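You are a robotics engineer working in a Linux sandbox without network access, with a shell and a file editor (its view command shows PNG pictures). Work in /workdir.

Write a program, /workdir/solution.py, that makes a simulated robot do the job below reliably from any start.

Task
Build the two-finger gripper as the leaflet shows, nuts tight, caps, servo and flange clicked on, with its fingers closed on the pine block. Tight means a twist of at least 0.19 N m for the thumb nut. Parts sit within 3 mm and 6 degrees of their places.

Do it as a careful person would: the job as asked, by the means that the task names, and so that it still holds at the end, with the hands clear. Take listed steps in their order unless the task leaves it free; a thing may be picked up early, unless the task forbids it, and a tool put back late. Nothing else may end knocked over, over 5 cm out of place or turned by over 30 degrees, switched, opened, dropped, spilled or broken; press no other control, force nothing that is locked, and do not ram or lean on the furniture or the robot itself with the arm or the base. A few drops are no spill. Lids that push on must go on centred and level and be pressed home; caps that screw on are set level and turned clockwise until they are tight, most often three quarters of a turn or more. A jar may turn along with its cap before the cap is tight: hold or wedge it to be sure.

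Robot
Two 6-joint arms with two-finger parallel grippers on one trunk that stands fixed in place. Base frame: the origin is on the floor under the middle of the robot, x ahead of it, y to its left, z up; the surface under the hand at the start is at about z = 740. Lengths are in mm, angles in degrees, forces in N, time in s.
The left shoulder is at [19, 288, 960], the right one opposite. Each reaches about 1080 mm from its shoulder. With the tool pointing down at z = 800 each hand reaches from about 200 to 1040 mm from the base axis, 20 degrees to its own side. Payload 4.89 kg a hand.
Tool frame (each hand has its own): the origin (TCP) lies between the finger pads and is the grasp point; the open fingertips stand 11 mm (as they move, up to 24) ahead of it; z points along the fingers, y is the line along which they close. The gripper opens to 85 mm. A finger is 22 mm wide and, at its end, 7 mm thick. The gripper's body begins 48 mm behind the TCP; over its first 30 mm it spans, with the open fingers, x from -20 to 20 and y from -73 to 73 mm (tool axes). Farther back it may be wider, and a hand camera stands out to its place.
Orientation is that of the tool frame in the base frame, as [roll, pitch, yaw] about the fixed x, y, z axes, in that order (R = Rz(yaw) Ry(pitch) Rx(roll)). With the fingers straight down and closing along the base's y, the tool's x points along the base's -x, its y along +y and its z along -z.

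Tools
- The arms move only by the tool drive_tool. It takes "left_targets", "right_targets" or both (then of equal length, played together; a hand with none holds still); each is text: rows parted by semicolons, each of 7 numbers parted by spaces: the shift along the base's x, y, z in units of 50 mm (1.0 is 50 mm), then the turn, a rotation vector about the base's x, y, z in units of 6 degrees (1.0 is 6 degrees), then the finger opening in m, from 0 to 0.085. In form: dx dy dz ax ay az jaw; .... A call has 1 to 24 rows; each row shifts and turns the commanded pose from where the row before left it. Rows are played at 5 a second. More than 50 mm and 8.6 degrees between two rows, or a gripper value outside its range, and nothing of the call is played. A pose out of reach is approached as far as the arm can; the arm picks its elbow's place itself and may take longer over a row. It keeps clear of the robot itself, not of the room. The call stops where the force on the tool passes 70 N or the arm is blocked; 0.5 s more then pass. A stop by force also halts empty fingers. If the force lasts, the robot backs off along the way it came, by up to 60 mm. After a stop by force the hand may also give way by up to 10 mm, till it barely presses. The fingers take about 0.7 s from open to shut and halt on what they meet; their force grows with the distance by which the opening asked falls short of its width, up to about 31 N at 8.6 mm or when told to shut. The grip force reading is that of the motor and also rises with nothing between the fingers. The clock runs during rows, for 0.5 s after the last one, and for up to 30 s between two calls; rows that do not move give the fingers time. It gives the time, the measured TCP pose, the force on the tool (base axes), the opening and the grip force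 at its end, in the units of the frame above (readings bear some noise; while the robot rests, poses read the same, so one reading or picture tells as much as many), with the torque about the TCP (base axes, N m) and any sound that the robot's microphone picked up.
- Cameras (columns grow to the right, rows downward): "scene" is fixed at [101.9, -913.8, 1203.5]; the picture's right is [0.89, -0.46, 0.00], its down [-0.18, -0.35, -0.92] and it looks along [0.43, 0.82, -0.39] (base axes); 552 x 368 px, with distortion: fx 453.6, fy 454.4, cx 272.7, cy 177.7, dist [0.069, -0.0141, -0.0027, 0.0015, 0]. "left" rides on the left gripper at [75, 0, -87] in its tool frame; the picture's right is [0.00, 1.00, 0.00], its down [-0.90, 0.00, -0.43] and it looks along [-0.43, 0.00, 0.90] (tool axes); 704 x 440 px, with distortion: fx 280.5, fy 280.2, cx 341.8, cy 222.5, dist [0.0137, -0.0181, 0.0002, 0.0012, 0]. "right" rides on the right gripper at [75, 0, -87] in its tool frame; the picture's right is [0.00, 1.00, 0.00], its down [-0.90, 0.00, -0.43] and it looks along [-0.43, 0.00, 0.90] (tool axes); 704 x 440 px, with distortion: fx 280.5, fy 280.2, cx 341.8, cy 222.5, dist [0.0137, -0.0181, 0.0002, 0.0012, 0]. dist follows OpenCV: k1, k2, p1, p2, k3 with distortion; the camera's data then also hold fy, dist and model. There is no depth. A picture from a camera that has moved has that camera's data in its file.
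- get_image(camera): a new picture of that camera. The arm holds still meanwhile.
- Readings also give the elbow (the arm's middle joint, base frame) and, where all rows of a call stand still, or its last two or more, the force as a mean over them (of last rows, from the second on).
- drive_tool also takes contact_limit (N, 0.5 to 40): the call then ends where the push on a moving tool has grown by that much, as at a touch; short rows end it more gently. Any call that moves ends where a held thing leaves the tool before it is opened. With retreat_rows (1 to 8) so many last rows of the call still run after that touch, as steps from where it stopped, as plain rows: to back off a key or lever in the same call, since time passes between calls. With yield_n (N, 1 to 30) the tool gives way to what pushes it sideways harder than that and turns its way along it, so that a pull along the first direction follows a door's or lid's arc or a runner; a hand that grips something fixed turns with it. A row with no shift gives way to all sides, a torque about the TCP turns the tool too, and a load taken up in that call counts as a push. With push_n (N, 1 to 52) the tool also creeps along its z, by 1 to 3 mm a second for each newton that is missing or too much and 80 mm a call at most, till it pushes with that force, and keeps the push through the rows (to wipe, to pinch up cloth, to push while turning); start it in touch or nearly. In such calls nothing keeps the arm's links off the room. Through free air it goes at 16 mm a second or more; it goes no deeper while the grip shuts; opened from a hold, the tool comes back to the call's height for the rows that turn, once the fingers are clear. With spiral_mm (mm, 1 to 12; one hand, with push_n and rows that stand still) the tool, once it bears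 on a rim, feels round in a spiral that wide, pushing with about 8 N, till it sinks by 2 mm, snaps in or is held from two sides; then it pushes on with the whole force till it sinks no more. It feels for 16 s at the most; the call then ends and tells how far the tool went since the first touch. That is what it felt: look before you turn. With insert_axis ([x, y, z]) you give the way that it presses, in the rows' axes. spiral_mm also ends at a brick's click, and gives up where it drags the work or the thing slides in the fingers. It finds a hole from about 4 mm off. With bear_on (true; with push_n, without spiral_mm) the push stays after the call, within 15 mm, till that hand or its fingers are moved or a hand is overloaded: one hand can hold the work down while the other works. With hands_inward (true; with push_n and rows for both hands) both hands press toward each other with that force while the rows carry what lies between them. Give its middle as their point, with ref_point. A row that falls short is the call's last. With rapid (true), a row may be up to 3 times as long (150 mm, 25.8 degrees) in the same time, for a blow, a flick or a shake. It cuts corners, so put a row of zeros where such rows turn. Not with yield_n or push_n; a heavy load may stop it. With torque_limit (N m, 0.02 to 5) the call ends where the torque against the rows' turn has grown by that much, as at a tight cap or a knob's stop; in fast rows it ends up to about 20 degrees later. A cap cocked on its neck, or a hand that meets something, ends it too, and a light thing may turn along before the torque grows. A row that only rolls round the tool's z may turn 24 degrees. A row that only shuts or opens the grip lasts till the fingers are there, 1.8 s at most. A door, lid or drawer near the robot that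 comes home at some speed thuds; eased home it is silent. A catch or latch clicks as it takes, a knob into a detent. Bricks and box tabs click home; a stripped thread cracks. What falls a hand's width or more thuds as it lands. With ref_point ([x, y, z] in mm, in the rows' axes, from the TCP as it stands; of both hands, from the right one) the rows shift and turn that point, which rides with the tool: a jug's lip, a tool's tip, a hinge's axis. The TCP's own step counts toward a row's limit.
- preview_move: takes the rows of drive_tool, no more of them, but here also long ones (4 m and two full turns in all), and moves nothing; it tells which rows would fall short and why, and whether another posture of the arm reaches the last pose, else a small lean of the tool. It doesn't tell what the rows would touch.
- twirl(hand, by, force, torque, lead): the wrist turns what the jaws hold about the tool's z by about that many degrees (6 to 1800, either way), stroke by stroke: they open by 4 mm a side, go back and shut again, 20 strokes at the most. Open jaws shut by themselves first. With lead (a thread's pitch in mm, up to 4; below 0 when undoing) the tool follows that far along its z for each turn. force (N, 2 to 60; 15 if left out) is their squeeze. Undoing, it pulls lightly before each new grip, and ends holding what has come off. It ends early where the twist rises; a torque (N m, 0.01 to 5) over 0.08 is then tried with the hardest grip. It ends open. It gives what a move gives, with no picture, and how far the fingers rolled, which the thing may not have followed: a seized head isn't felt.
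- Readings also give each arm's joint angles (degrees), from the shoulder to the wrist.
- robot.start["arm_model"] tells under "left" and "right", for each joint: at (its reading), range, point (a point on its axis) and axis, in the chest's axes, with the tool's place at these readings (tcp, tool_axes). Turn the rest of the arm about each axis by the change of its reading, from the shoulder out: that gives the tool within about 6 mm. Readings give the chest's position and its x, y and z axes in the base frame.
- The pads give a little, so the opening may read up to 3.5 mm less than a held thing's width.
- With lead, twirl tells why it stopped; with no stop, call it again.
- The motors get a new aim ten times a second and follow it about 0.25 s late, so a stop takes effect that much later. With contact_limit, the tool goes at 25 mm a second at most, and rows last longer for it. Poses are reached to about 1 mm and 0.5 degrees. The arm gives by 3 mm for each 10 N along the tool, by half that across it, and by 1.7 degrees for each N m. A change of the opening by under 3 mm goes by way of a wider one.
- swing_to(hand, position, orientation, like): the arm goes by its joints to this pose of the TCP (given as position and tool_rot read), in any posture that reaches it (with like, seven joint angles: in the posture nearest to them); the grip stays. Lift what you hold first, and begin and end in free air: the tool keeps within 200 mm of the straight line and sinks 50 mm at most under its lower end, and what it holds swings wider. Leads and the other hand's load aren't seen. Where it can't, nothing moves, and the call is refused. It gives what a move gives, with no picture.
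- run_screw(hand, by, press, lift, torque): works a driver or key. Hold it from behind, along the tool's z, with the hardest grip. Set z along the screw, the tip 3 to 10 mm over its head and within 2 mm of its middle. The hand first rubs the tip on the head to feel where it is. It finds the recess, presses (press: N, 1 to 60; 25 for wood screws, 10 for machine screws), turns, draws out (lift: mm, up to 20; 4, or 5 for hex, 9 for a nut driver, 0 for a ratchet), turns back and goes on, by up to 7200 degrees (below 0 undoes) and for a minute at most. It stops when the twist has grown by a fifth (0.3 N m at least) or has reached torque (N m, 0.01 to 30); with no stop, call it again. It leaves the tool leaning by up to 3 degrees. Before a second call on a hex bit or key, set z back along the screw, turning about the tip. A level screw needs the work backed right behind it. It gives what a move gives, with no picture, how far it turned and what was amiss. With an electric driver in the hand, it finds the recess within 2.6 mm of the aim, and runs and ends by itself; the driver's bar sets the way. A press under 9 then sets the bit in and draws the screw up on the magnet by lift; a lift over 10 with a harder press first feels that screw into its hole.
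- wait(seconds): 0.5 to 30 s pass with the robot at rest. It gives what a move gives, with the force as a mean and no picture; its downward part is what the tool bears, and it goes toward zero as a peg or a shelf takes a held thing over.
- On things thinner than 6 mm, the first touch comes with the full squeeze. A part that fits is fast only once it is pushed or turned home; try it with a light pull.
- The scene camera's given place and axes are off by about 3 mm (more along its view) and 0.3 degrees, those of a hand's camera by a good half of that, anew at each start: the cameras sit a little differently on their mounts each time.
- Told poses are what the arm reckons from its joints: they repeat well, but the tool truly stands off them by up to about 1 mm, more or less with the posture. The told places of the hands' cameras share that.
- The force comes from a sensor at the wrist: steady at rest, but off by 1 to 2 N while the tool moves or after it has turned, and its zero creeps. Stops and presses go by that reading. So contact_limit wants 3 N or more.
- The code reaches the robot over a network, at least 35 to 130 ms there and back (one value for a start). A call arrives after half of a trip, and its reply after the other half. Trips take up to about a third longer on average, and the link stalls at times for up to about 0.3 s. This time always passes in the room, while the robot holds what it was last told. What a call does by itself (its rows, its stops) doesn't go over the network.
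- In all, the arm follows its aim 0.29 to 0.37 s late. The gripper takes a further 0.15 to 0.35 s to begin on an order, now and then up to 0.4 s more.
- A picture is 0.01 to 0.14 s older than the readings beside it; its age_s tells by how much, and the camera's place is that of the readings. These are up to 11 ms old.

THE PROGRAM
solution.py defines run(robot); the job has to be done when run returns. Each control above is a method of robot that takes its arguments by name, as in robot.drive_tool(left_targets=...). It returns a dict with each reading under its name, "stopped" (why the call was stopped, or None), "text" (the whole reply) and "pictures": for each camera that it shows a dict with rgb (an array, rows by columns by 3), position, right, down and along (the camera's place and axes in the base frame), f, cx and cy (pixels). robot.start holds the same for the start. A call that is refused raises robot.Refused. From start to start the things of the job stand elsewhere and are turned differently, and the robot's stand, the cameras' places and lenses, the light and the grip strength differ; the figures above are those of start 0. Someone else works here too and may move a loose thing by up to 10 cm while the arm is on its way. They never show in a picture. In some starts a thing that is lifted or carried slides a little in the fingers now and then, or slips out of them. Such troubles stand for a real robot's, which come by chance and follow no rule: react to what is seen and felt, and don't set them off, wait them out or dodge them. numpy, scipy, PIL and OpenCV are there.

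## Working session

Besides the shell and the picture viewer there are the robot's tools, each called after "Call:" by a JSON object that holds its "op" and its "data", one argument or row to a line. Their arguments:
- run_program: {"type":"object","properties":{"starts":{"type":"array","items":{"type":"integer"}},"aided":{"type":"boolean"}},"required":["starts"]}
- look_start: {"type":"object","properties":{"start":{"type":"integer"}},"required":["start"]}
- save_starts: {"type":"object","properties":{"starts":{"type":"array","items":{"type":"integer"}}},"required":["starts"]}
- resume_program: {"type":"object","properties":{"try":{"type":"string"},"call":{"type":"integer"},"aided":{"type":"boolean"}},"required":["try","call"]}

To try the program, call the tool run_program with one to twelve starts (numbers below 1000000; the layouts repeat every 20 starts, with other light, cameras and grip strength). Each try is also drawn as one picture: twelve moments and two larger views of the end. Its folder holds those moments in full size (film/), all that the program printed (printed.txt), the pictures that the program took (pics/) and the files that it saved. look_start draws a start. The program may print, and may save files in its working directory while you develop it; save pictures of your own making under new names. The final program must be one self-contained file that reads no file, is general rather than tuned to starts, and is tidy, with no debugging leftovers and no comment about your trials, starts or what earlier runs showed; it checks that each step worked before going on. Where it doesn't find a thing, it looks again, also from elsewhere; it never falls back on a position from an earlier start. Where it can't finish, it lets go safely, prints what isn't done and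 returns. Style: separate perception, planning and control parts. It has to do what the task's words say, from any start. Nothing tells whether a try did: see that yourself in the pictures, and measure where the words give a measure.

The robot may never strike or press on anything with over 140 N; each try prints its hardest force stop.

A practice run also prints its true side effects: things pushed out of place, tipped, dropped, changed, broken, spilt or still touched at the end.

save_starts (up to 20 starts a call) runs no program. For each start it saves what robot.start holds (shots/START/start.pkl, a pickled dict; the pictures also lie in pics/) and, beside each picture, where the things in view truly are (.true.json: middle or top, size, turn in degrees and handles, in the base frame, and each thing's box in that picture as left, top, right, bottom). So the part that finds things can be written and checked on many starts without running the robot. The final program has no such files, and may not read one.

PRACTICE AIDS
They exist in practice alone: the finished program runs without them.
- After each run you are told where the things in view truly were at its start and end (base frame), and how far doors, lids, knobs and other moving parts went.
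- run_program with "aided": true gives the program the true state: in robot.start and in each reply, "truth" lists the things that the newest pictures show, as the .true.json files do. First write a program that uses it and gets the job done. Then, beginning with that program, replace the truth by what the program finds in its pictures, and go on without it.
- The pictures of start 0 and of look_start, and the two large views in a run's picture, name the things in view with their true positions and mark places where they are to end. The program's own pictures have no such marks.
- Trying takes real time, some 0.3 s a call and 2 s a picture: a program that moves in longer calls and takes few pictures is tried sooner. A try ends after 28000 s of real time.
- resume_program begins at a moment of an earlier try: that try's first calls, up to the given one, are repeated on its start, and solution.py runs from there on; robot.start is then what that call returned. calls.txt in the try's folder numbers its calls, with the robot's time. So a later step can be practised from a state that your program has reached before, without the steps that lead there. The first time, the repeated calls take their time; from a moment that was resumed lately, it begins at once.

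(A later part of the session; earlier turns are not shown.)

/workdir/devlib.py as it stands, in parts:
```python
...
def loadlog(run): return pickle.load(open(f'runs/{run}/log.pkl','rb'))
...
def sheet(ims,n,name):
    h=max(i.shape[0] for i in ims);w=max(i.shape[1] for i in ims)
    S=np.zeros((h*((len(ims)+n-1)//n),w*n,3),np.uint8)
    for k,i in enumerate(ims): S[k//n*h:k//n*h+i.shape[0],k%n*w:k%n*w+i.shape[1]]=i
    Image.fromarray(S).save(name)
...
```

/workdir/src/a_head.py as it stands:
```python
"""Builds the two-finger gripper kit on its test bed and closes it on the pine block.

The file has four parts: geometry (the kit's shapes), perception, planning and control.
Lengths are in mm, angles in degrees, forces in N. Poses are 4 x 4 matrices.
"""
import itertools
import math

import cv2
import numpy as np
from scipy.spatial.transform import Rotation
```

```bash
cd /workdir; cat src/d_view.py; cat shapes_dev.py; cat fitdev.py; cat devlib.py; cat mot.txt
```

```text
# ======================================================================================
# Perception: pictures and the fitting of models to their edges
# ======================================================================================

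class View:
    """A picture with its lens; place is the camera's pose (x right, y down, z along)."""

    def __init__(self, picture, place=None, tool=None, opening=None):
        self.rgb = np.ascontiguousarray(picture["rgb"][..., :3])
        self.height, self.width = self.rgb.shape[:2]
        self.focal = np.array([picture["f"], picture.get("fy", picture["f"])], float)
        self.centre = np.array([picture["cx"], picture["cy"]], float)
        self.lens = np.array(picture.get("dist", np.zeros(5)), float)
        self.place = self.told_place(picture) if place is None else place
        self.tool, self.opening = tool, opening
        self.smooth = cv2.GaussianBlur(self.rgb.astype(np.float32), (0, 0), 0.6)
        self.free = np.ones((self.height, self.width), bool)

    @staticmethod
    def told_place(picture):
        T = np.eye(4)
        u, _, vt = np.linalg.svd(np.column_stack([picture["right"], picture["down"], picture["along"]]))
        T[:3, :3], T[:3, 3] = u @ vt, picture["position"]
        return T

    def pixels(self, q):
        """Pixels of points given in the camera's frame; those out of its field land far outside."""
        depth = np.maximum(q[..., 2], 1e-3)
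        x, y = q[..., 0] / depth, q[..., 1] / depth
        r = np.minimum(x * x + y * y, 3.0)
        k1, k2, p1, p2, k3 = self.lens
        gain = 1 + r * (k1 + r * (k2 + r * k3))
        xc, yc = np.clip(x, -2, 2), np.clip(y, -2, 2)
        uv = np.stack([x * gain + 2 * p1 * xc * yc + p2 * (r + 2 * xc * xc),
                       y * gain + 2 * p2 * xc * yc + p1 * (r + 2 * yc * yc)], -1)
        return np.clip(uv * self.focal + self.centre, -3000, 3000)

    def project(self, points):
        return self.pixels(carry(inverse(self.place), points))

    def on_level(self, uv, z):
        """The points at height z that these pixels look at."""
        matrix = np.array([[self.focal[0], 0, self.centre[0]], [0, self.focal[1], self.centre[1]], [0, 0, 1]])
        flat = cv2.undistortPoints(np.array(uv, float).reshape(-1, 1, 2), matrix, self.lens).reshape(-1, 2)
        rays = np.column_stack([flat, np.ones(len(flat))]) @ self.place[:3, :3].T
        return self.place[:3, 3] + rays * ((z - self.place[2, 3]) / np.minimum(rays[:, 2:], -1e-3))

    def shows(self, uv, border=4):
        u, v = np.round(uv[..., 0]).astype(int), np.round(uv[..., 1]).astype(int)
        inside = (u >= border) & (u < self.width - border) & (v >= border) & (v < self.height - border)
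        return inside & self.free[np.clip(v, 0, self.height - 1), np.clip(u, 0, self.width - 1)]

    def sample(self, uv, image=None):
        uv = uv.astype(np.float32)
        return cv2.remap(self.smooth if image is None else image, uv[..., 0], uv[..., 1], cv2.INTER_LINEAR,
                         borderMode=cv2.BORDER_REPLICATE)


class EdgeMatch:
    """The picture's edges next to those of a model that stands at a pose in the camera's frame."""

    def __init__(self, view, model, T, reach, others=()):
        self.view = view
        index, weight = model.seen_from(inverse(T)[:3, 3])
        q = carry(T, model.points[index])
        uv = view.pixels(q)
        keep = view.shows(uv)
        for other, placed in others:
            back = inverse(placed)
            keep[keep] = ~other.hides(carry(back, q[keep]), back[:3, 3])
        along = view.pixels(q + 0.2 * model.tangents[index] @ T[:3, :3].T) - uv
        size = np.linalg.norm(along, axis=1)
        keep &= size > 0.02
        self.share = weight[keep].sum() / max(weight.sum(), 1e-6)
        self.index, self.uv = index[keep], uv[keep]
        self.points = model.points[self.index]
        along = along[keep] / size[keep, None]
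        self.normal = along[:, ::-1] * [1, -1]
        self.expected = weight[keep] * np.minimum(1, size[keep] / size.max(initial=1e-6) * 2.5)
        self.offset = self.strength = self.weight = np.zeros(0)
        if len(self.index):
            self._search(along, reach)

    def _search(self, along, reach):
        half = int(math.ceil(reach * 2)) + 2
        steps = np.arange(-half, half + 1) * 0.5
        line = self.uv[:, None] + steps[:, None] * self.normal[:, None]
        profile = sum(self.view.sample(line + k * along[:, None]) for k in (-1.0, 0.0, 1.0)) / 3
        profile = np.sqrt(profile + 12)
        slope = np.linalg.norm(profile[:, 2:] - profile[:, :-2], axis=2)
        steps = steps[1:-1]
        middle = slope[:, 1:-1]
        peaks = (middle >= slope[:, :-2]) & (middle > slope[:, 2:])
        merit = peaks * np.sqrt(middle) * np.exp(-0.5 * (steps[1:-1] / (1.1 * reach)) ** 2)
        best = merit.argmax(1) + 1
        rows = np.arange(len(best))
        a, b, c = slope[rows, best - 1], slope[rows, best], slope[rows, best + 1]
        self.offset = steps[best] + 0.25 * np.clip((a - c) / np.minimum(a - 2 * b + c, -1e-6), -1, 1)
        self.strength = np.where(merit.max(1) > 0, b * b / (b * b + 0.45 ** 2), 0)
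        self.weight = self.expected * self.strength

    def errors(self, T):
        return ((self.view.pixels(carry(T, self.points)) - self.uv) * self.normal).sum(1) - self.offset

    def support(self, width=0.9):
        """How much of the expected edge length has an edge right on it, and that length."""
        return float((self.weight * np.exp(-0.5 * (self.offset / width) ** 2)).sum()), float(self.expected.sum())


def fit_edges(layout, spread, reaches=(5, 3, 2, 1.5), start=None):
    """Fits parameters so that models lie on the pictures' edges.

    layout(parameters) lists (view, model, pose in the camera's frame, hiding things); spread is
    how far each parameter is expected from zero. Gives the parameters and the share of edges met.
    """
    spread = np.array(spread, float)
    x = np.zeros(len(spread)) if start is None else np.array(start, float)
    for reach in reaches:
        matches = [EdgeMatch(view, model, T, reach, others) for view, model, T, others in layout(x)]
        weight = np.concatenate([m.weight for m in matches])
        if weight.sum() < 3:
            return x, 0.0

        def errors(p):
            return np.concatenate([m.errors(item[2]) for m, item in zip(matches, layout(p))])

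        base = errors(x)
        slopes = np.column_stack([(errors(x + 0.02 * e) - base) / 0.02 for e in np.eye(len(x))])
        step = np.zeros(len(x))
        for scale in (0.8, 0.5, 0.35, 0.25, 0.25):
            w = weight / (1 + ((base + slopes @ step) / (scale * reach)) ** 2)
            normal = slopes.T @ (slopes * w[:, None]) + np.diag(1 / spread ** 2)
            step = -np.linalg.solve(normal, slopes.T @ (w * base) + x / spread ** 2)
        x = x + step
    met = np.sum([EdgeMatch(view, model, T, 2, others).support() for view, model, T, others in layout(x)], 0)
    return x, met[0] / max(met[1], 1e-6)

DIM=dict(
bed=dict(bx0=-150,bx1=230,by=88,bz=10,pz=16.3,px0=-130,px1=96,py=58,py1=60,pc=14,kink=-6,py0=27,ch=5,nx0=107,nx1=223,ny=70,nz=26.8,nr=6,hx0=115.6,hx1=214.5,hy=29.5,
   gy=24,lx=37,ly=12,sb=58,sa=-82,qx=-37.1,qy=12,fx=-116,fy=12,pr=4,pt=26.2,ft=30.5,st=43.5,sh=27,shr=6,sr=4),
rgear=dict(t=8,L=55,w=8,pr=4,pt=28,r0=20.3,r2=26.8,h0=2.2,h1=2.1,h2=0.9,ph=64,hr=5),
bgear=dict(t=8,L=55,w=8,pr=4,pt=28,r0=20.3,r2=26.8,h0=2.2,h1=2.1,h2=0.9,ph=60,hr=5),
plain=dict(t=8,L=55,w=8,pr=4,pt=28,hr=5),
pinion=dict(t=8,pr=5,pt=25,r0=11.2,r2=17.8,h0=2.0,h1=2.1,h2=0.8),
rfinger=dict(t=8,r=9,hx=37,hy=12,tx=110,ty=14,tr=6,b0=86,b1=116,by=16,bw=4,bt=32,hr=5),
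cover=dict(t=5,x0=-94,x1=70,w=27,c=12,sa=-82,sb=58,hr=4.6,qx=-37,qy=12,qr=6,dx=-15,dy=12,dr=3,dt=15),
nut=dict(r=12.8,t=18,hr=4.5),cap=dict(r=8,t=15.5,b=1.5),
pad=dict(x=21,y=10,t=24,c=3,hx=15.5,hy=4.5),
servo=dict(x0=-11,x1=33,w=13,t=36,c=1.5,mr=6.5,z0=10,z1=24),
flange=dict(x0=-10,x1=10,w=22,t=22,r=25,d=7,cz=25,hy=12,hr=5,br=13,bd=3),
block=dict(x=46.5,y=27.5,t=93))
DIM['bfinger']=dict(DIM['rfinger'])
def pin(x,y,r,z0,z1,w=1.0,b=1.0): return Solid(circle(x,y,r,20),z0,z1,bevel=b,weight=w,foot=0.3)
def shape(name,d):
    class D: pass
    D=D(); D.__dict__.update(d)
    if name=='bed':
        half=np.vstack([arc(D.px1-D.pc,D.py1-D.pc,D.pc,0,90,4),[[D.kink,D.py],[D.px0+D.ch,D.py0+1],[D.px0+1.5,D.py0-1.5],[D.px0,D.py0-6]]])
        S=[Solid(rectangle(D.bx0,D.bx1,-D.by,D.by),0,D.bz,foot=0.0,weight=.7),Solid(np.vstack([half,mirrored(half)]),D.bz,D.pz,foot=0),
           Solid(rectangle(D.nx0,D.nx1,-D.ny,D.ny,D.nr),D.bz,D.nz,holes=[rectangle(D.hx0,D.hx1,-D.hy,D.hy)],foot=0,rims=.5)]
        for x,y,t in ((0,D.gy,D.pt),(0,-D.gy,D.pt),(D.lx,D.ly,D.pt),(D.lx,-D.ly,D.pt),(D.qx,D.qy,D.pt),(D.fx,D.fy,D.ft),(D.fx,-D.fy,D.ft)): S.append(pin(x,y,D.pr,D.pz,t))
        for x in (D.sa,D.sb): S+= [pin(x,0,D.shr,D.pz,D.sh,b=0),pin(x,0,D.sr,D.sh,D.st)]
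        return Model(S,2.0)
    if name in('rgear','bgear'):
        n=12
        a=np.degrees(np.arcsin(D.w/D.r0)); last=D.ph+22.5*(n-1)
        o=np.vstack([arc(D.L,0,D.w,-90,90,11),arc(0,0,D.r0,a,D.ph-10,5),teeth(D.ph,22.5,n,[(D.r0-.1,D.h0),(23.5,D.h1),(D.r2,D.h2)]),arc(0,0,D.r0,last+10,360-a,4)])
        return Model([Solid(o,0,D.t,holes=[circle(0,0,D.hr)]),pin(D.L,0,D.pr,D.t,D.pt,.6)])
    if name=='plain':
        return Model([Solid(round_hull([(0,0,D.w),(D.L,0,D.w)]),0,D.t,holes=[circle(0,0,D.hr)]),pin(D.L,0,D.pr,D.t,D.pt,.6)])
    if name=='pinion':
        return Model([Solid(teeth(0,36,10,[(D.r0-.1,D.h0),(14.5,D.h1),(D.r2,D.h2)]),0,D.t),pin(0,0,D.pr,D.t,D.pt,.6)])
    if name in('rfinger','bfinger'):
        m=(lambda o:o) if name=='rfinger' else mirrored
        return Model([Solid(m(round_hull([(0,0,D.r),(D.tx,D.ty,D.tr),(D.hx,D.hy,D.r)])),0,D.t,holes=[m(circle(0,0,D.hr)),m(circle(D.hx,D.hy,D.hr))]),
                      Solid(m(rectangle(D.b0,D.b1,D.by-D.bw,D.by+D.bw)),D.t,D.bt,foot=.2)])
    if name=='cover':
        return Model([Solid(rectangle(D.x0,D.x1,-D.w,D.w,D.c),0,D.t,holes=[circle(D.sa,0,D.hr),circle(D.sb,0,D.hr),circle(D.qx,D.qy,D.qr)],rims=.6),pin(D.dx,D.dy,D.dr,D.t,D.dt,.6)],1.6)
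    if name=='nut': return Model([Solid(circle(0,0,D.r,48),0,D.t,holes=[circle(0,0,D.hr)],rims=.7)])
    if name=='cap': return Model([Solid(circle(0,0,D.r,40),0,D.t,bevel=D.b)])
    if name=='pad': return Model([Solid(rectangle(-D.x,D.x,-D.y,D.y,D.c),0,D.t,holes=[rectangle(-D.hx,D.hx,-D.hy,D.hy)],rims=.5)])
    if name=='servo':
        o=rectangle(D.x0,D.x1,-D.w,D.w,D.c,3)
        return Model([Solid(o,0,D.t)],marks=[Solid(circle(0,0,D.mr),D.t-1,D.t,foot=0,weight=1.5)])
    if name=='flange':
        F=twist((D.x0,0,D.cz),(0,-90,0))
        return Model([Solid(rectangle(D.x0,D.x1,-D.w,D.w),0,D.t,holes=[circle(0,s*D.hy,D.hr) for s in(1,-1)],rims=1),Solid(circle(0,0,D.r,48),0,D.d,frame=F,foot=1),Solid(circle(0,0,D.br),D.d,D.d+D.bd,frame=F,weight=.3)])
    if name=='block': return Model([Solid(rectangle(-D.x,D.x,-D.y,D.y),0,D.t)],2.5)
import sys,pickle
for f in ('src/a_head.py','src/b_geom.py','src/d_view.py','shapes_dev.py'): exec(open(f).read())
from devlib import loadlog,sheet
from PIL import Image
np.set_printoptions(precision=2,suppress=True,linewidth=200)
MOUNT=np.eye(4); a_=np.radians(25.5)
MOUNT[:3,:3]=np.column_stack([[0,1,0],[-np.cos(a_),0,-np.sin(a_)],[-np.sin(a_),0,np.cos(a_)]]); MOUNT[:3,3]=(75,0,-87.2)
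def mkview(p):
    v=View(p); v.hand=p['hand']; v.tag=p['tag']; v.told=v.place.copy()
    v.tool=np.eye(4); v.tool[:3,:3]=p['R']; v.tool[:3,3]=p['tcp']; v.opening=p['opening']
    m=np.zeros((440,704),np.uint8)
    for poly in ([(0,385),(60,338),(125,335),(215,256),(248,256),(248,310),(205,400),(190,440),(0,440)],[(704,385),(630,338),(550,335),(470,256),(428,256),(428,310),(470,400),(490,440),(704,440)],[(215,440),(255,400),(420,400),(465,440)]):
        cv2.fillPoly(m,[np.array(poly)],1)
    v.free=m==0
    return v
def overlay(v,items,size=500,box=None):
    ms=[EdgeMatch(v,m,T,2,o) for m,T,o in items]
    uv=np.vstack([m.uv for m in ms])
    if len(uv)==0: return np.zeros((size,size,3),np.uint8)
    c=(uv.max(0)+uv.min(0))/2; r=np.ptp(uv,axis=0).max()/2+10
    s=size/2/r; im=cv2.warpAffine(v.rgb,np.array([[s,0,size/2-s*c[0]],[0,s,size/2-s*c[1]]]),(size,size),flags=cv2.INTER_CUBIC)
    im=(255*(im/255.)**0.7).astype(np.uint8)
    for m in ms:
        for p,o,st in zip(m.uv,m.offset,m.strength):
            q=(p-c)*s+size/2; cv2.circle(im,(int(q[0]*8),int(q[1]*8)),9,(0,255,255) if abs(o)<.7 and st>.3 else (255,0,255),-1,cv2.LINE_AA,3)
    return im
def fitshape(name,views,P0,free,cal,freecal=False,reaches=(6,4,3,2,2,1.5,1.5),perview=0,usez=False,place=None):
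    d=DIM[name]; P=np.array(P0,float); pv=np.zeros((len(views),3))
    place=place or (lambda v:v.told)
    for it,reach in enumerate(reaches):
        M=shape(name,d); dP=[]
        for k in free:
            M2=shape(name,{**d,k:d[k]+1e-4})
            if M2.points.shape!=M.points.shape: dP.append((M.points-shape(name,{**d,k:d[k]-1e-4}).points)/1e-4)
            else: dP.append((M2.points-M.points)/1e-4)
        def Ts(x):
            W=pose(*(P+x[:4])); C=twist(cal[:3]+x[4:7],cal[3:]+x[7:10]); o=10+len(free)
            return [inverse(twist(pv[i]+x[o+3*i:o+3+3*i] if perview else (0,0,0))@place(v)@C)@W for i,v in enumerate(views)]
        n=10+len(free)+(3*len(views) if perview else 0); x=np.zeros(n)
        ms=[EdgeMatch(v,M,T,reach) for v,T in zip(views,Ts(x))]
        def err(x):
            out=[]
            for m,T in zip(ms,Ts(x)):
                m.points=M.points[m.index]+sum(x[10+j]*dP[j][m.index] for j in range(len(free)) if x[10+j]); out.append(m.errors(T))
            return np.concatenate(out)
        b=err(x); J=np.column_stack([(err(x+0.01*e)-b)/0.01 for e in np.eye(n)]); w0=np.concatenate([m.weight for m in ms])
        sp=np.array([10,10,3 if usez else 1e-3,10]+([2]*3+[.3]*3 if freecal else [1e-4]*6)+[1 if it>0 else .05]*len(free)+[perview]*(n-10-len(free)))
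        cur=np.zeros(n); cur[4:10]=cal if freecal else 0
        if perview: cur[10+len(free):]=pv.ravel()
        for sc in (.8,.5,.35,.25,.25):
            w=w0/(1+((b+J@x)/(sc*reach))**2); H=J.T@(J*w[:,None])+np.diag(1/sp**2); x=-np.linalg.solve(H,J.T@(w*b)+cur/sp**2)
        P+=x[:4]; cal=cal+x[4:10]
        if perview: pv+=x[10+len(free):].reshape(-1,3)
        for j,k in enumerate(free): d[k]=float(d[k]+x[10+j])
    r=b+J@x; print(name,'pose',P,'cal',cal,'rms',np.sqrt((w*r*r).sum()/w.sum()).round(3),'support',np.array([m.support()[0]/max(m.support()[1],1e-6) for m in ms]))
    print('   ',{k:round(d[k],2) for k in free})
    if perview: print(pv.T)
    M=shape(name,d); return P,cal,[(v,[(M,T,())]) for v,T in zip(views,Ts(np.zeros(n)))]
import json, numpy as np, cv2
from PIL import Image
def load(png):
    d=json.load(open(png[:-4]+'.json')); d['rgb']=np.array(Image.open(png).convert('RGB'))
    for k in ('position','right','down','along','dist'): d[k]=np.array(d[k],float)
    return d
def K(p): return np.array([[p['f'],0,p['cx']],[0,p['fy'],p['cy']],[0,0,1.]])
def ray(p,uv):
    uv=np.array(uv,float).reshape(-1,1,2)
    n=cv2.undistortPoints(uv,K(p),p['dist']).reshape(-1,2)
    return n[:,:1]*p['right']+n[:,1:]*p['down']+p['along']
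def onz(p,uv,z):
    r=ray(p,uv); return p['position']+r*((z-p['position'][2])/r[:,2:])
def proj(p,P):
    P=np.array(P,float).reshape(-1,3)-p['position']
    x=P@p['right'];y=P@p['down'];z=P@p['along'];x=x/z;y=y/z
    k1,k2,p1,p2,k3=p['dist'];r=x*x+y*y;g=1+k1*r+k2*r*r+k3*r**3
    return np.stack([(x*g+2*p1*x*y+p2*(r+2*x*x))*p['f']+p['cx'],(y*g+p1*(r+2*y*y)+2*p2*x*y)*p['fy']+p['cy']],1)
def tri(obs):
    A=np.zeros((3,3));b=np.zeros(3)
    for p,uv in obs:
        d=ray(p,uv)[0];d/=np.linalg.norm(d);M=np.eye(3)-np.outer(d,d);A+=M;b+=M@p['position']
    return np.linalg.solve(A,b)
def ortho(p,o,ex,ey,w,h,res):
    u,v=np.meshgrid(np.arange(int(w/res))*res,np.arange(int(h/res))*res)
    P=np.array(o,float)+u[...,None]*np.array(ex,float)+v[...,None]*np.array(ey,float)
    q=proj(p,P).reshape(u.shape+(2,)).astype(np.float32)
    return cv2.remap(p['rgb'],q[...,0],q[...,1],cv2.INTER_CUBIC)
import pickle
def loadlog(run): return pickle.load(open(f'runs/{run}/log.pkl','rb'))
def crop(p,c,half,size=400):
    q=proj(p,[c])[0]; d=(np.array(c)-p['position'])@p['along']; r=half*p['f']/d
    s=size/(2*r); M=np.array([[s,0,size/2-s*q[0]],[0,s,size/2-s*q[1]]])
    return cv2.warpAffine(p['rgb'],M,(size,size),flags=cv2.INTER_CUBIC)
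def sheet(ims,n,name):
    h=max(i.shape[0] for i in ims);w=max(i.shape[1] for i in ims)
    S=np.zeros((h*((len(ims)+n-1)//n),w*n,3),np.uint8)
    for k,i in enumerate(ims): S[k//n*h:k//n*h+i.shape[0],k%n*w:k%n*w+i.shape[1]]=i
    Image.fromarray(S).save(name)
def gortho(p,c,yaw,z,x0,x1,y0,y1,res,gain=1.0,grid=10):
    a=np.radians(yaw);ex=np.array([np.cos(a),np.sin(a),0]);ey=np.array([-np.sin(a),np.cos(a),0])
    im=ortho(p,np.array([c[0],c[1],z])+ex*x0+ey*y1,ex,-ey,x1-x0,y1-y0,res)
    im=np.clip(im*gain,0,255).astype(np.uint8)
    for x in range(int(np.ceil(x0/grid))*grid,int(x1),grid):
        for y in range(int(np.ceil(y0/grid))*grid,int(y1),grid):
            cv2.circle(im,(int(round((x-x0)/res)),int(round((y1-y)/res))),3 if x==0 or y==0 else 1,(255,255,255),-1)
    return im
import numpy as np, pickle, time, json
from scipy.spatial.transform import Rotation as Rot
np.set_printoptions(precision=2,suppress=True,linewidth=200)
def rpy(a): return Rot.from_euler('xyz',a,degrees=True).as_matrix()
def Rz(d): return Rot.from_euler('z',d,degrees=True).as_matrix()
def Ry(d): return Rot.from_euler('y',d,degrees=True).as_matrix()
DOWN=np.diag([-1.,1,-1])
def yawof(R): 
    M=R@DOWN.T; return np.degrees(np.arctan2(M[1,0]-M[0,1],M[0,0]+M[1,1]))
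class B:
    def __init__(s,robot):
        s.r=robot; s.st=robot.start; s.jaw={h:min(0.085,robot.start[h+'_opening']/1000) for h in('left','right')}
        s.cmd={h:s.pose(h) for h in s.jaw}; s.log=[]
    def pose(s,h): return np.array(s.st[h+'_position'],float),rpy(s.st[h+'_tool_rot'])
    def call(s,name,**k):
        r=getattr(s.r,name)(**k)
        if 'left_position' in r: s.st=r
        return r
    def rows(s,h,rows,**k):
        t='; '.join(' '.join('%.5f'%v for v in r) for r in rows)
        r=s.call('drive_tool',**{h+'_targets':t},**k)
        p,R=s.cmd[h]
        for q in rows:
            p=p+np.array(q[:3])*50; R=Rot.from_rotvec(np.radians(np.array(q[3:6])*6)).as_matrix()@R
        s.cmd[h]=s.pose(h) if r['stopped'] or 'push_n' in k else (p,R)
        return r
    def rel(s,h,d,w=(0,0,0),jaw=None,step=40,hold=0,**k):
        if jaw is not None: s.jaw[h]=jaw/1000
        d=np.array(d,float);w=np.array(w,float)
        n=int(max(1,np.ceil(np.linalg.norm(d)/step),np.ceil(np.linalg.norm(w)/8)))
        rows=[list(d/n/50)+list(w/n/6)+[s.jaw[h]]]*n+[[0]*6+[s.jaw[h]]]*hold
        while rows:
            r=s.rows(h,rows[:24],**k); rows=rows[24:]
            if r['stopped']: print('stopped',r['stopped']); break
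        return r
    def move(s,h,p=None,yaw=None,**k):
        p0,R0=s.cmd[h]
        d=np.zeros(3) if p is None else np.array(p,float)-p0
        w=np.zeros(3) if yaw is None else np.array([0,0,yaw-yawof(R0)])
        return s.rel(h,d,w,**k)
    def err(s,h,p,yaw):
        p0,R0=s.pose(h); return np.array(p)-p0,np.degrees(Rot.from_matrix(Rz(yaw)@DOWN@R0.T).as_rotvec())
    def pic(s,h,tag=''):
        r=s.call('get_image',camera=h); p=dict(r['pictures'][h]); p['tag']=tag; p['hand']=h
        if h!='scene': p['tcp'],p['R']=s.pose(h); p['opening']=s.st[h+'_opening']
        s.log.append(p); return p
    def save(s): pickle.dump(s.log,open('log.pkl','wb'))
    def show(s,h,tag=''):
        st=s.st
        print(tag,'t',st['time_s'],h,st[h+'_position'],st[h+'_tool_rot'],'F',st[h+'_ft_force'],'M',st[h+'_moment'],'open',st[h+'_opening'],st[h+'_gripper_force'],'stop',st['stopped'])
```

View /workdir/start0/pics/000_scene.png

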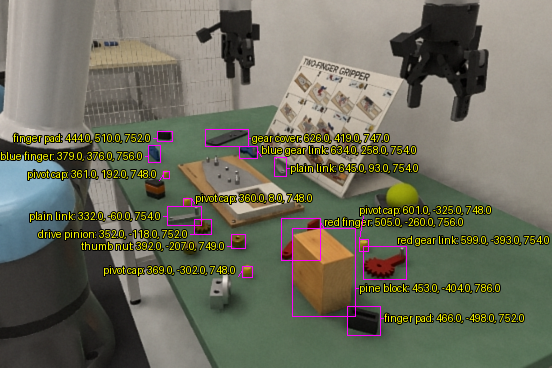

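View /workdir/tmp/leaf0.png

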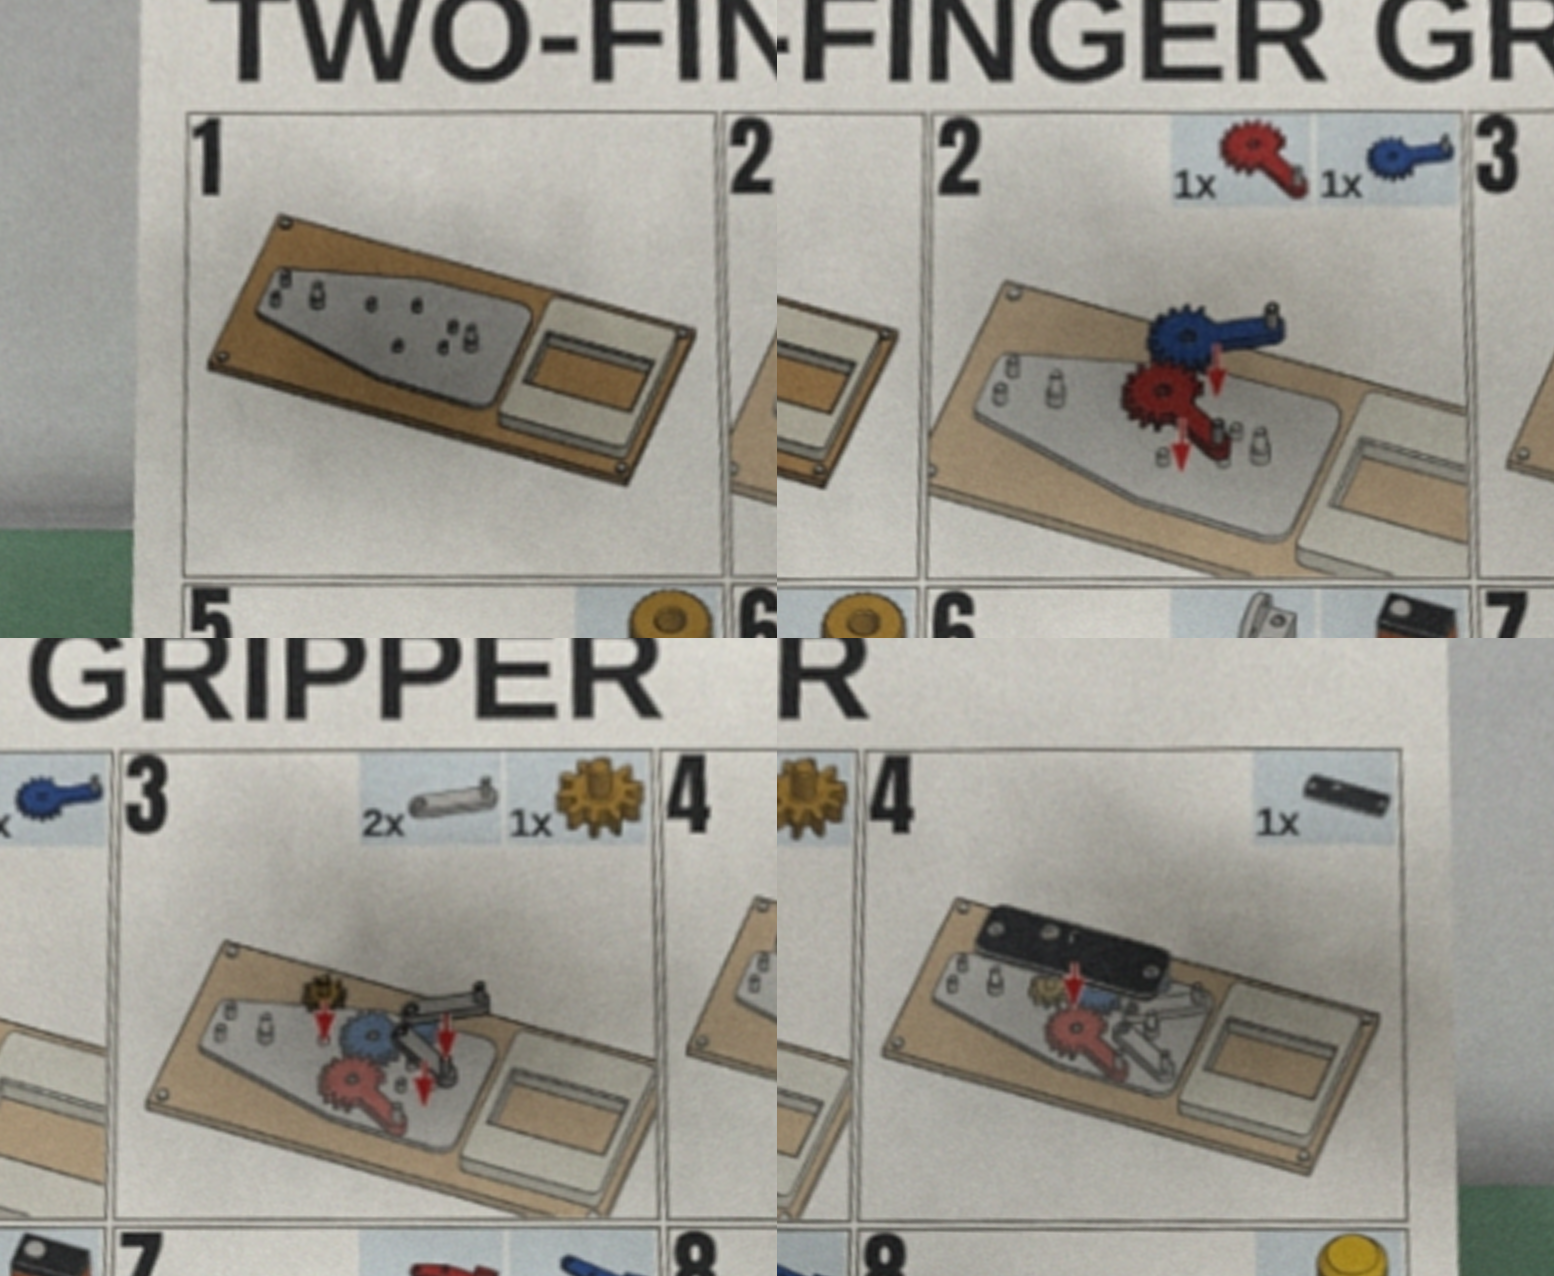

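```bash
cd /workdir; ls runs runs/007_start0 shots/0 shots/0/pics; cat solution.py | tail -20; cat shots/0/pics/000_scene.true.json | head -60
```

```text
runs:
002_start1
003_start0
004_start0
005_start0
006_start0
007_start0
007_start1
007_start2
007_start3
007_start4
007_start5
007_start6
007_start7
007_start8
007_start9

runs/007_start0:
calls.txt
film
film.png
log.pkl
pics
printed.txt
solution.py

shots/0:
pics
start.pkl

shots/0/pics:
000_left.json
000_left.png
000_left.true.json
000_right.json
000_right.png
000_right.true.json
000_scene.json
000_scene.png
000_scene.true.json
        p0,R0=s.pose(h); return np.array(p)-p0,np.degrees(Rot.from_matrix(Rz(yaw)@DOWN@R0.T).as_rotvec())
    def pic(s,h,tag=''):
        r=s.call('get_image',camera=h); p=dict(r['pictures'][h]); p['tag']=tag; p['hand']=h
        if h!='scene': p['tcp'],p['R']=s.pose(h); p['opening']=s.st[h+'_opening']
        s.log.append(p); return p
    def save(s): pickle.dump(s.log,open('log.pkl','wb'))
    def show(s,h,tag=''):
        st=s.st
        print(tag,'t',st['time_s'],h,st[h+'_position'],st[h+'_tool_rot'],'F',st[h+'_ft_force'],'M',st[h+'_moment'],'open',st[h+'_opening'],st[h+'_gripper_force'],'stop',st['stopped'])
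def run(robot):
    b=B(robot)
    for h,s in (('left',1),('right',-1)):
        b.move(h,[*b.cmd[h][0][:2],1060],step=48)
        for x,y in ((675,170),(410,170),(410,520),(675,520)):
            b.move(h,[x,s*y,1060],0,step=48); b.pic(h,'survey')
    b.save()
    def pv(h,p,y):
        p0,R0=b.cmd[h]; d=(np.array(p)-p0)/50
        r=robot.preview_move(**{h+'_targets':'%f %f 0 0 0 %f 0.04; 0 0 %f 0 0 0 0.04'%(d[0],d[1],y/6,d[2])}); print(h,p,y,{k:v for k,v in r.items()})
    pv('right',[309,-351,770],-80); pv('right',[309,-351,770],60); pv('left',[285,391,770],0); pv('left',[500,0,770],175); pv('left',[600,-500,770],0)
{"time_s": 0.0, "things": [{"name": "blue gear link", "centre": [634.0, 258.0, 754.0], "size": [89.0, 53.0, 28.0], "yaw": -97.0, "tilt": 0, "foot_top_z": [740.0, 768.0], "box": [239, 146, 257, 158]}, {"name": "plain link", "centre": [645.0, 93.0, 754.0], "size": [71.0, 16.0, 28.0], "yaw": 78.0, "tilt": 0, "foot_top_z": [740.0, 768.0], "box": [274, 157, 286, 176]}, {"name": "blue finger", "centre": [379.0, 376.0, 756.0], "size": [127.0, 31.0, 32.0], "yaw": -88.0, "tilt": 0, "foot_top_z": [740.0, 772.0], "box": [148, 145, 160, 162]}, {"name": "finger pad", "centre": [444.0, 510.0, 752.0], "size": [42.0, 20.0, 24.0], "yaw": -44.0, "tilt": 0, "foot_top_z": [740.0, 764.0], "box": [157, 131, 172, 141]}, {"name": "red gear link", "centre": [599.0, -393.0, 754.0], "size": [90.0, 53.0, 28.0], "yaw": 5.0, "tilt": 0, "foot_top_z": [740.0, 768.0], "box": [363, 246, 406, 279]}, {"name": "plain link", "centre": [332.0, -60.0, 754.0], "size": [71.0, 16.0, 28.0], "yaw": -9.0, "tilt": 0, "foot_top_z": [740.0, 768.0], "box": [167, 206, 201, 225]}, {"name": "red finger", "centre": [505.0, -260.0, 756.0], "size": [127.0, 31.0, 32.0], "yaw": 20.0, "tilt": 0, "foot_top_z": [740.0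, 772.0], "box": [281, 218, 320, 260]}, {"name": "finger pad", "centre": [466.0, -498.0, 752.0], "size": [42.0, 20.0, 24.0], "yaw": 132.0, "tilt": 0, "foot_top_z": [740.0, 764.0], "box": [347, 306, 380, 335]}, {"name": "drive pinion", "centre": [352.0, -118.0, 752.0], "size": [34.0, 35.0, 25.0], "yaw": 160.0, "tilt": 0, "foot_top_z": [740.0, 765.0], "box": [194, 219, 211, 234]}, {"name": "gear cover", "centre": [626.0, 419.0, 747.0], "size": [164.0, 54.0, 15.0], "yaw": -154.0, "tilt": 0, "foot_top_z": [740.0, 755.0], "box": [205, 129, 248, 146]}, {"name": "pine block", "centre": [453.0, -404.0, 786.0], "size": [93.0, 55.0, 93.0], "yaw": -92.0, "tilt": 0, "foot_top_z": [740.0, 833.0], "box": [292, 228, 355, 316]}, {"name": "pivot cap", "centre": [360.0, 8.0, 748.0], "size": [16.0, 16.0, 16.0], "yaw": 128.0, "tilt": 0, "foot_top_z": [740.0, 755.0], "box": [183, 198, 191, 206]}, {"name": "pivot cap", "centre": [361.0, 192.0, 748.0], "size": [16.0, 16.0, 16.0], "yaw": 32.0, "tilt": 0, "foot_top_z": [740.0, 755.0], "box": [163, 171, 169, 178]}, {"name": "thumb nut", "centre": [392.0, -207.0, 749.0], "size": [26.0, 26.0, 18.0], "yaw": 164.0, "tilt": 0, "foot_top_z": [740.0, 758.0], "box": [231, 234, 245, 248]}, {"name": "pivot cap", "centre": [369.0, -302.0, 748.0], "size": [16.0, 16.0, 16.0], "yaw": -111.0, "tilt": 0, "foot_top_z": [740.0, 755.0], "box": [242, 266, 252, 277]}, {"name": "pivot cap", "centre": [601.0, -325.0, 748.0], "size": [16.0, 16.0, 16.0], "yaw": -31.0, "tilt": 0, "foot_top_z": [740.0, 755.0], "box": [359, 239, 368, 251]}]}
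```

View /workdir/tmp/leaf1.png

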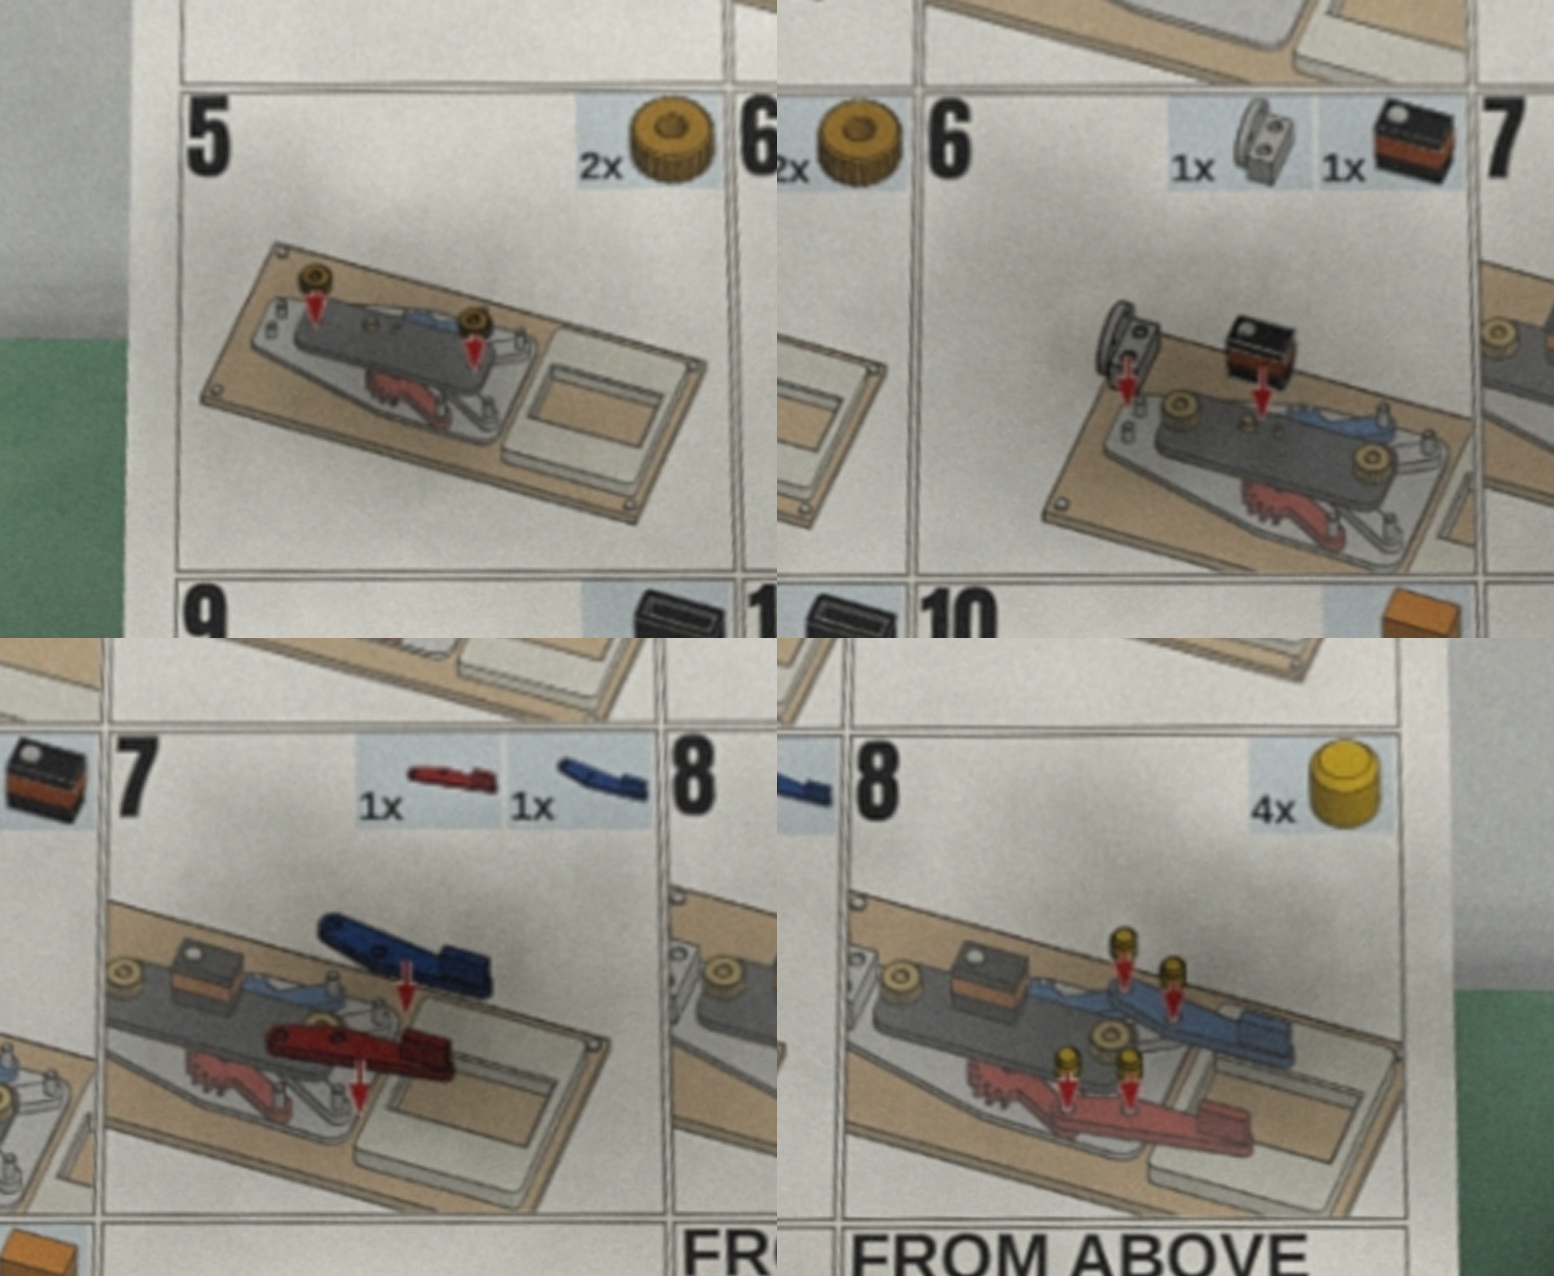

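View /workdir/tmp/leaf2.png

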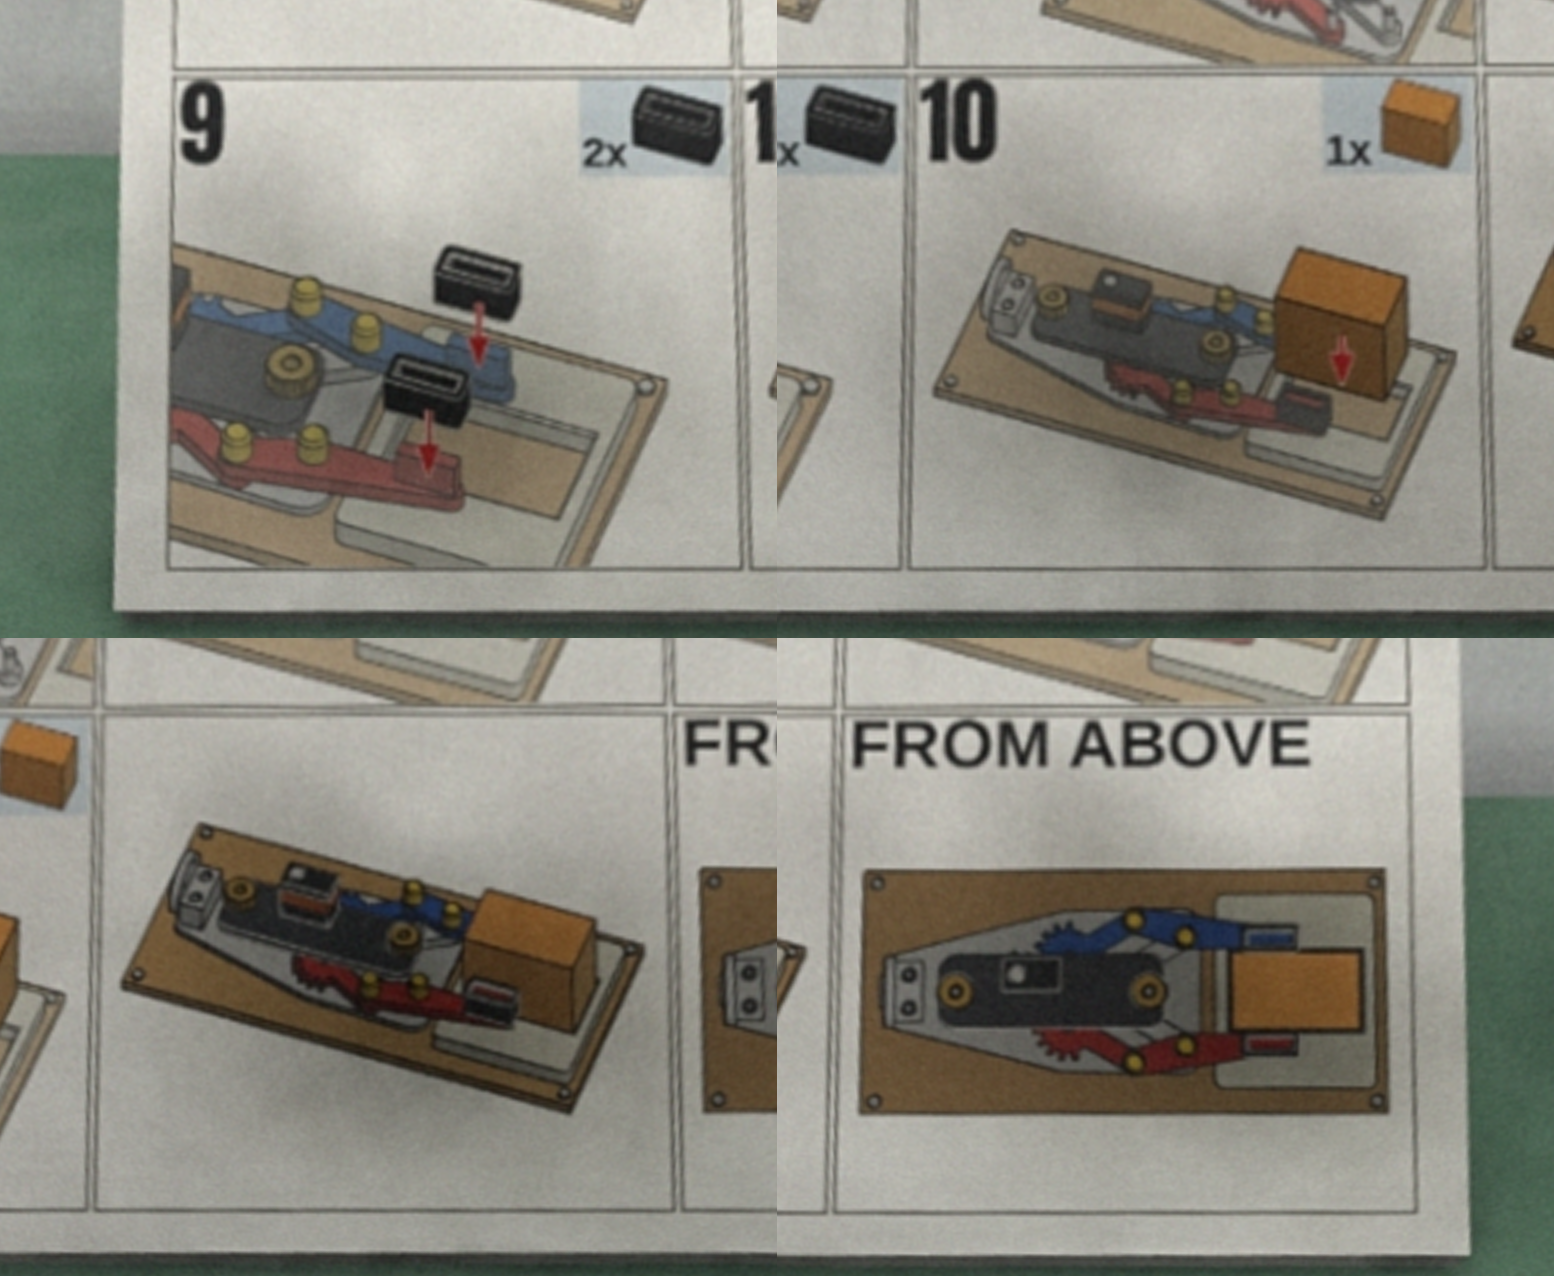

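```bash
cd /workdir; cat > t4.py <<'E'
from devlib import *
import sys
for s in sys.argv[1:]:
    L=loadlog(f'007_start{s}')
    sheet([p['rgb'] for p in L],2,f'tmp/sv{s}.png')
E
python t4.py 0 1 2 3
```

```text
(no output)
```

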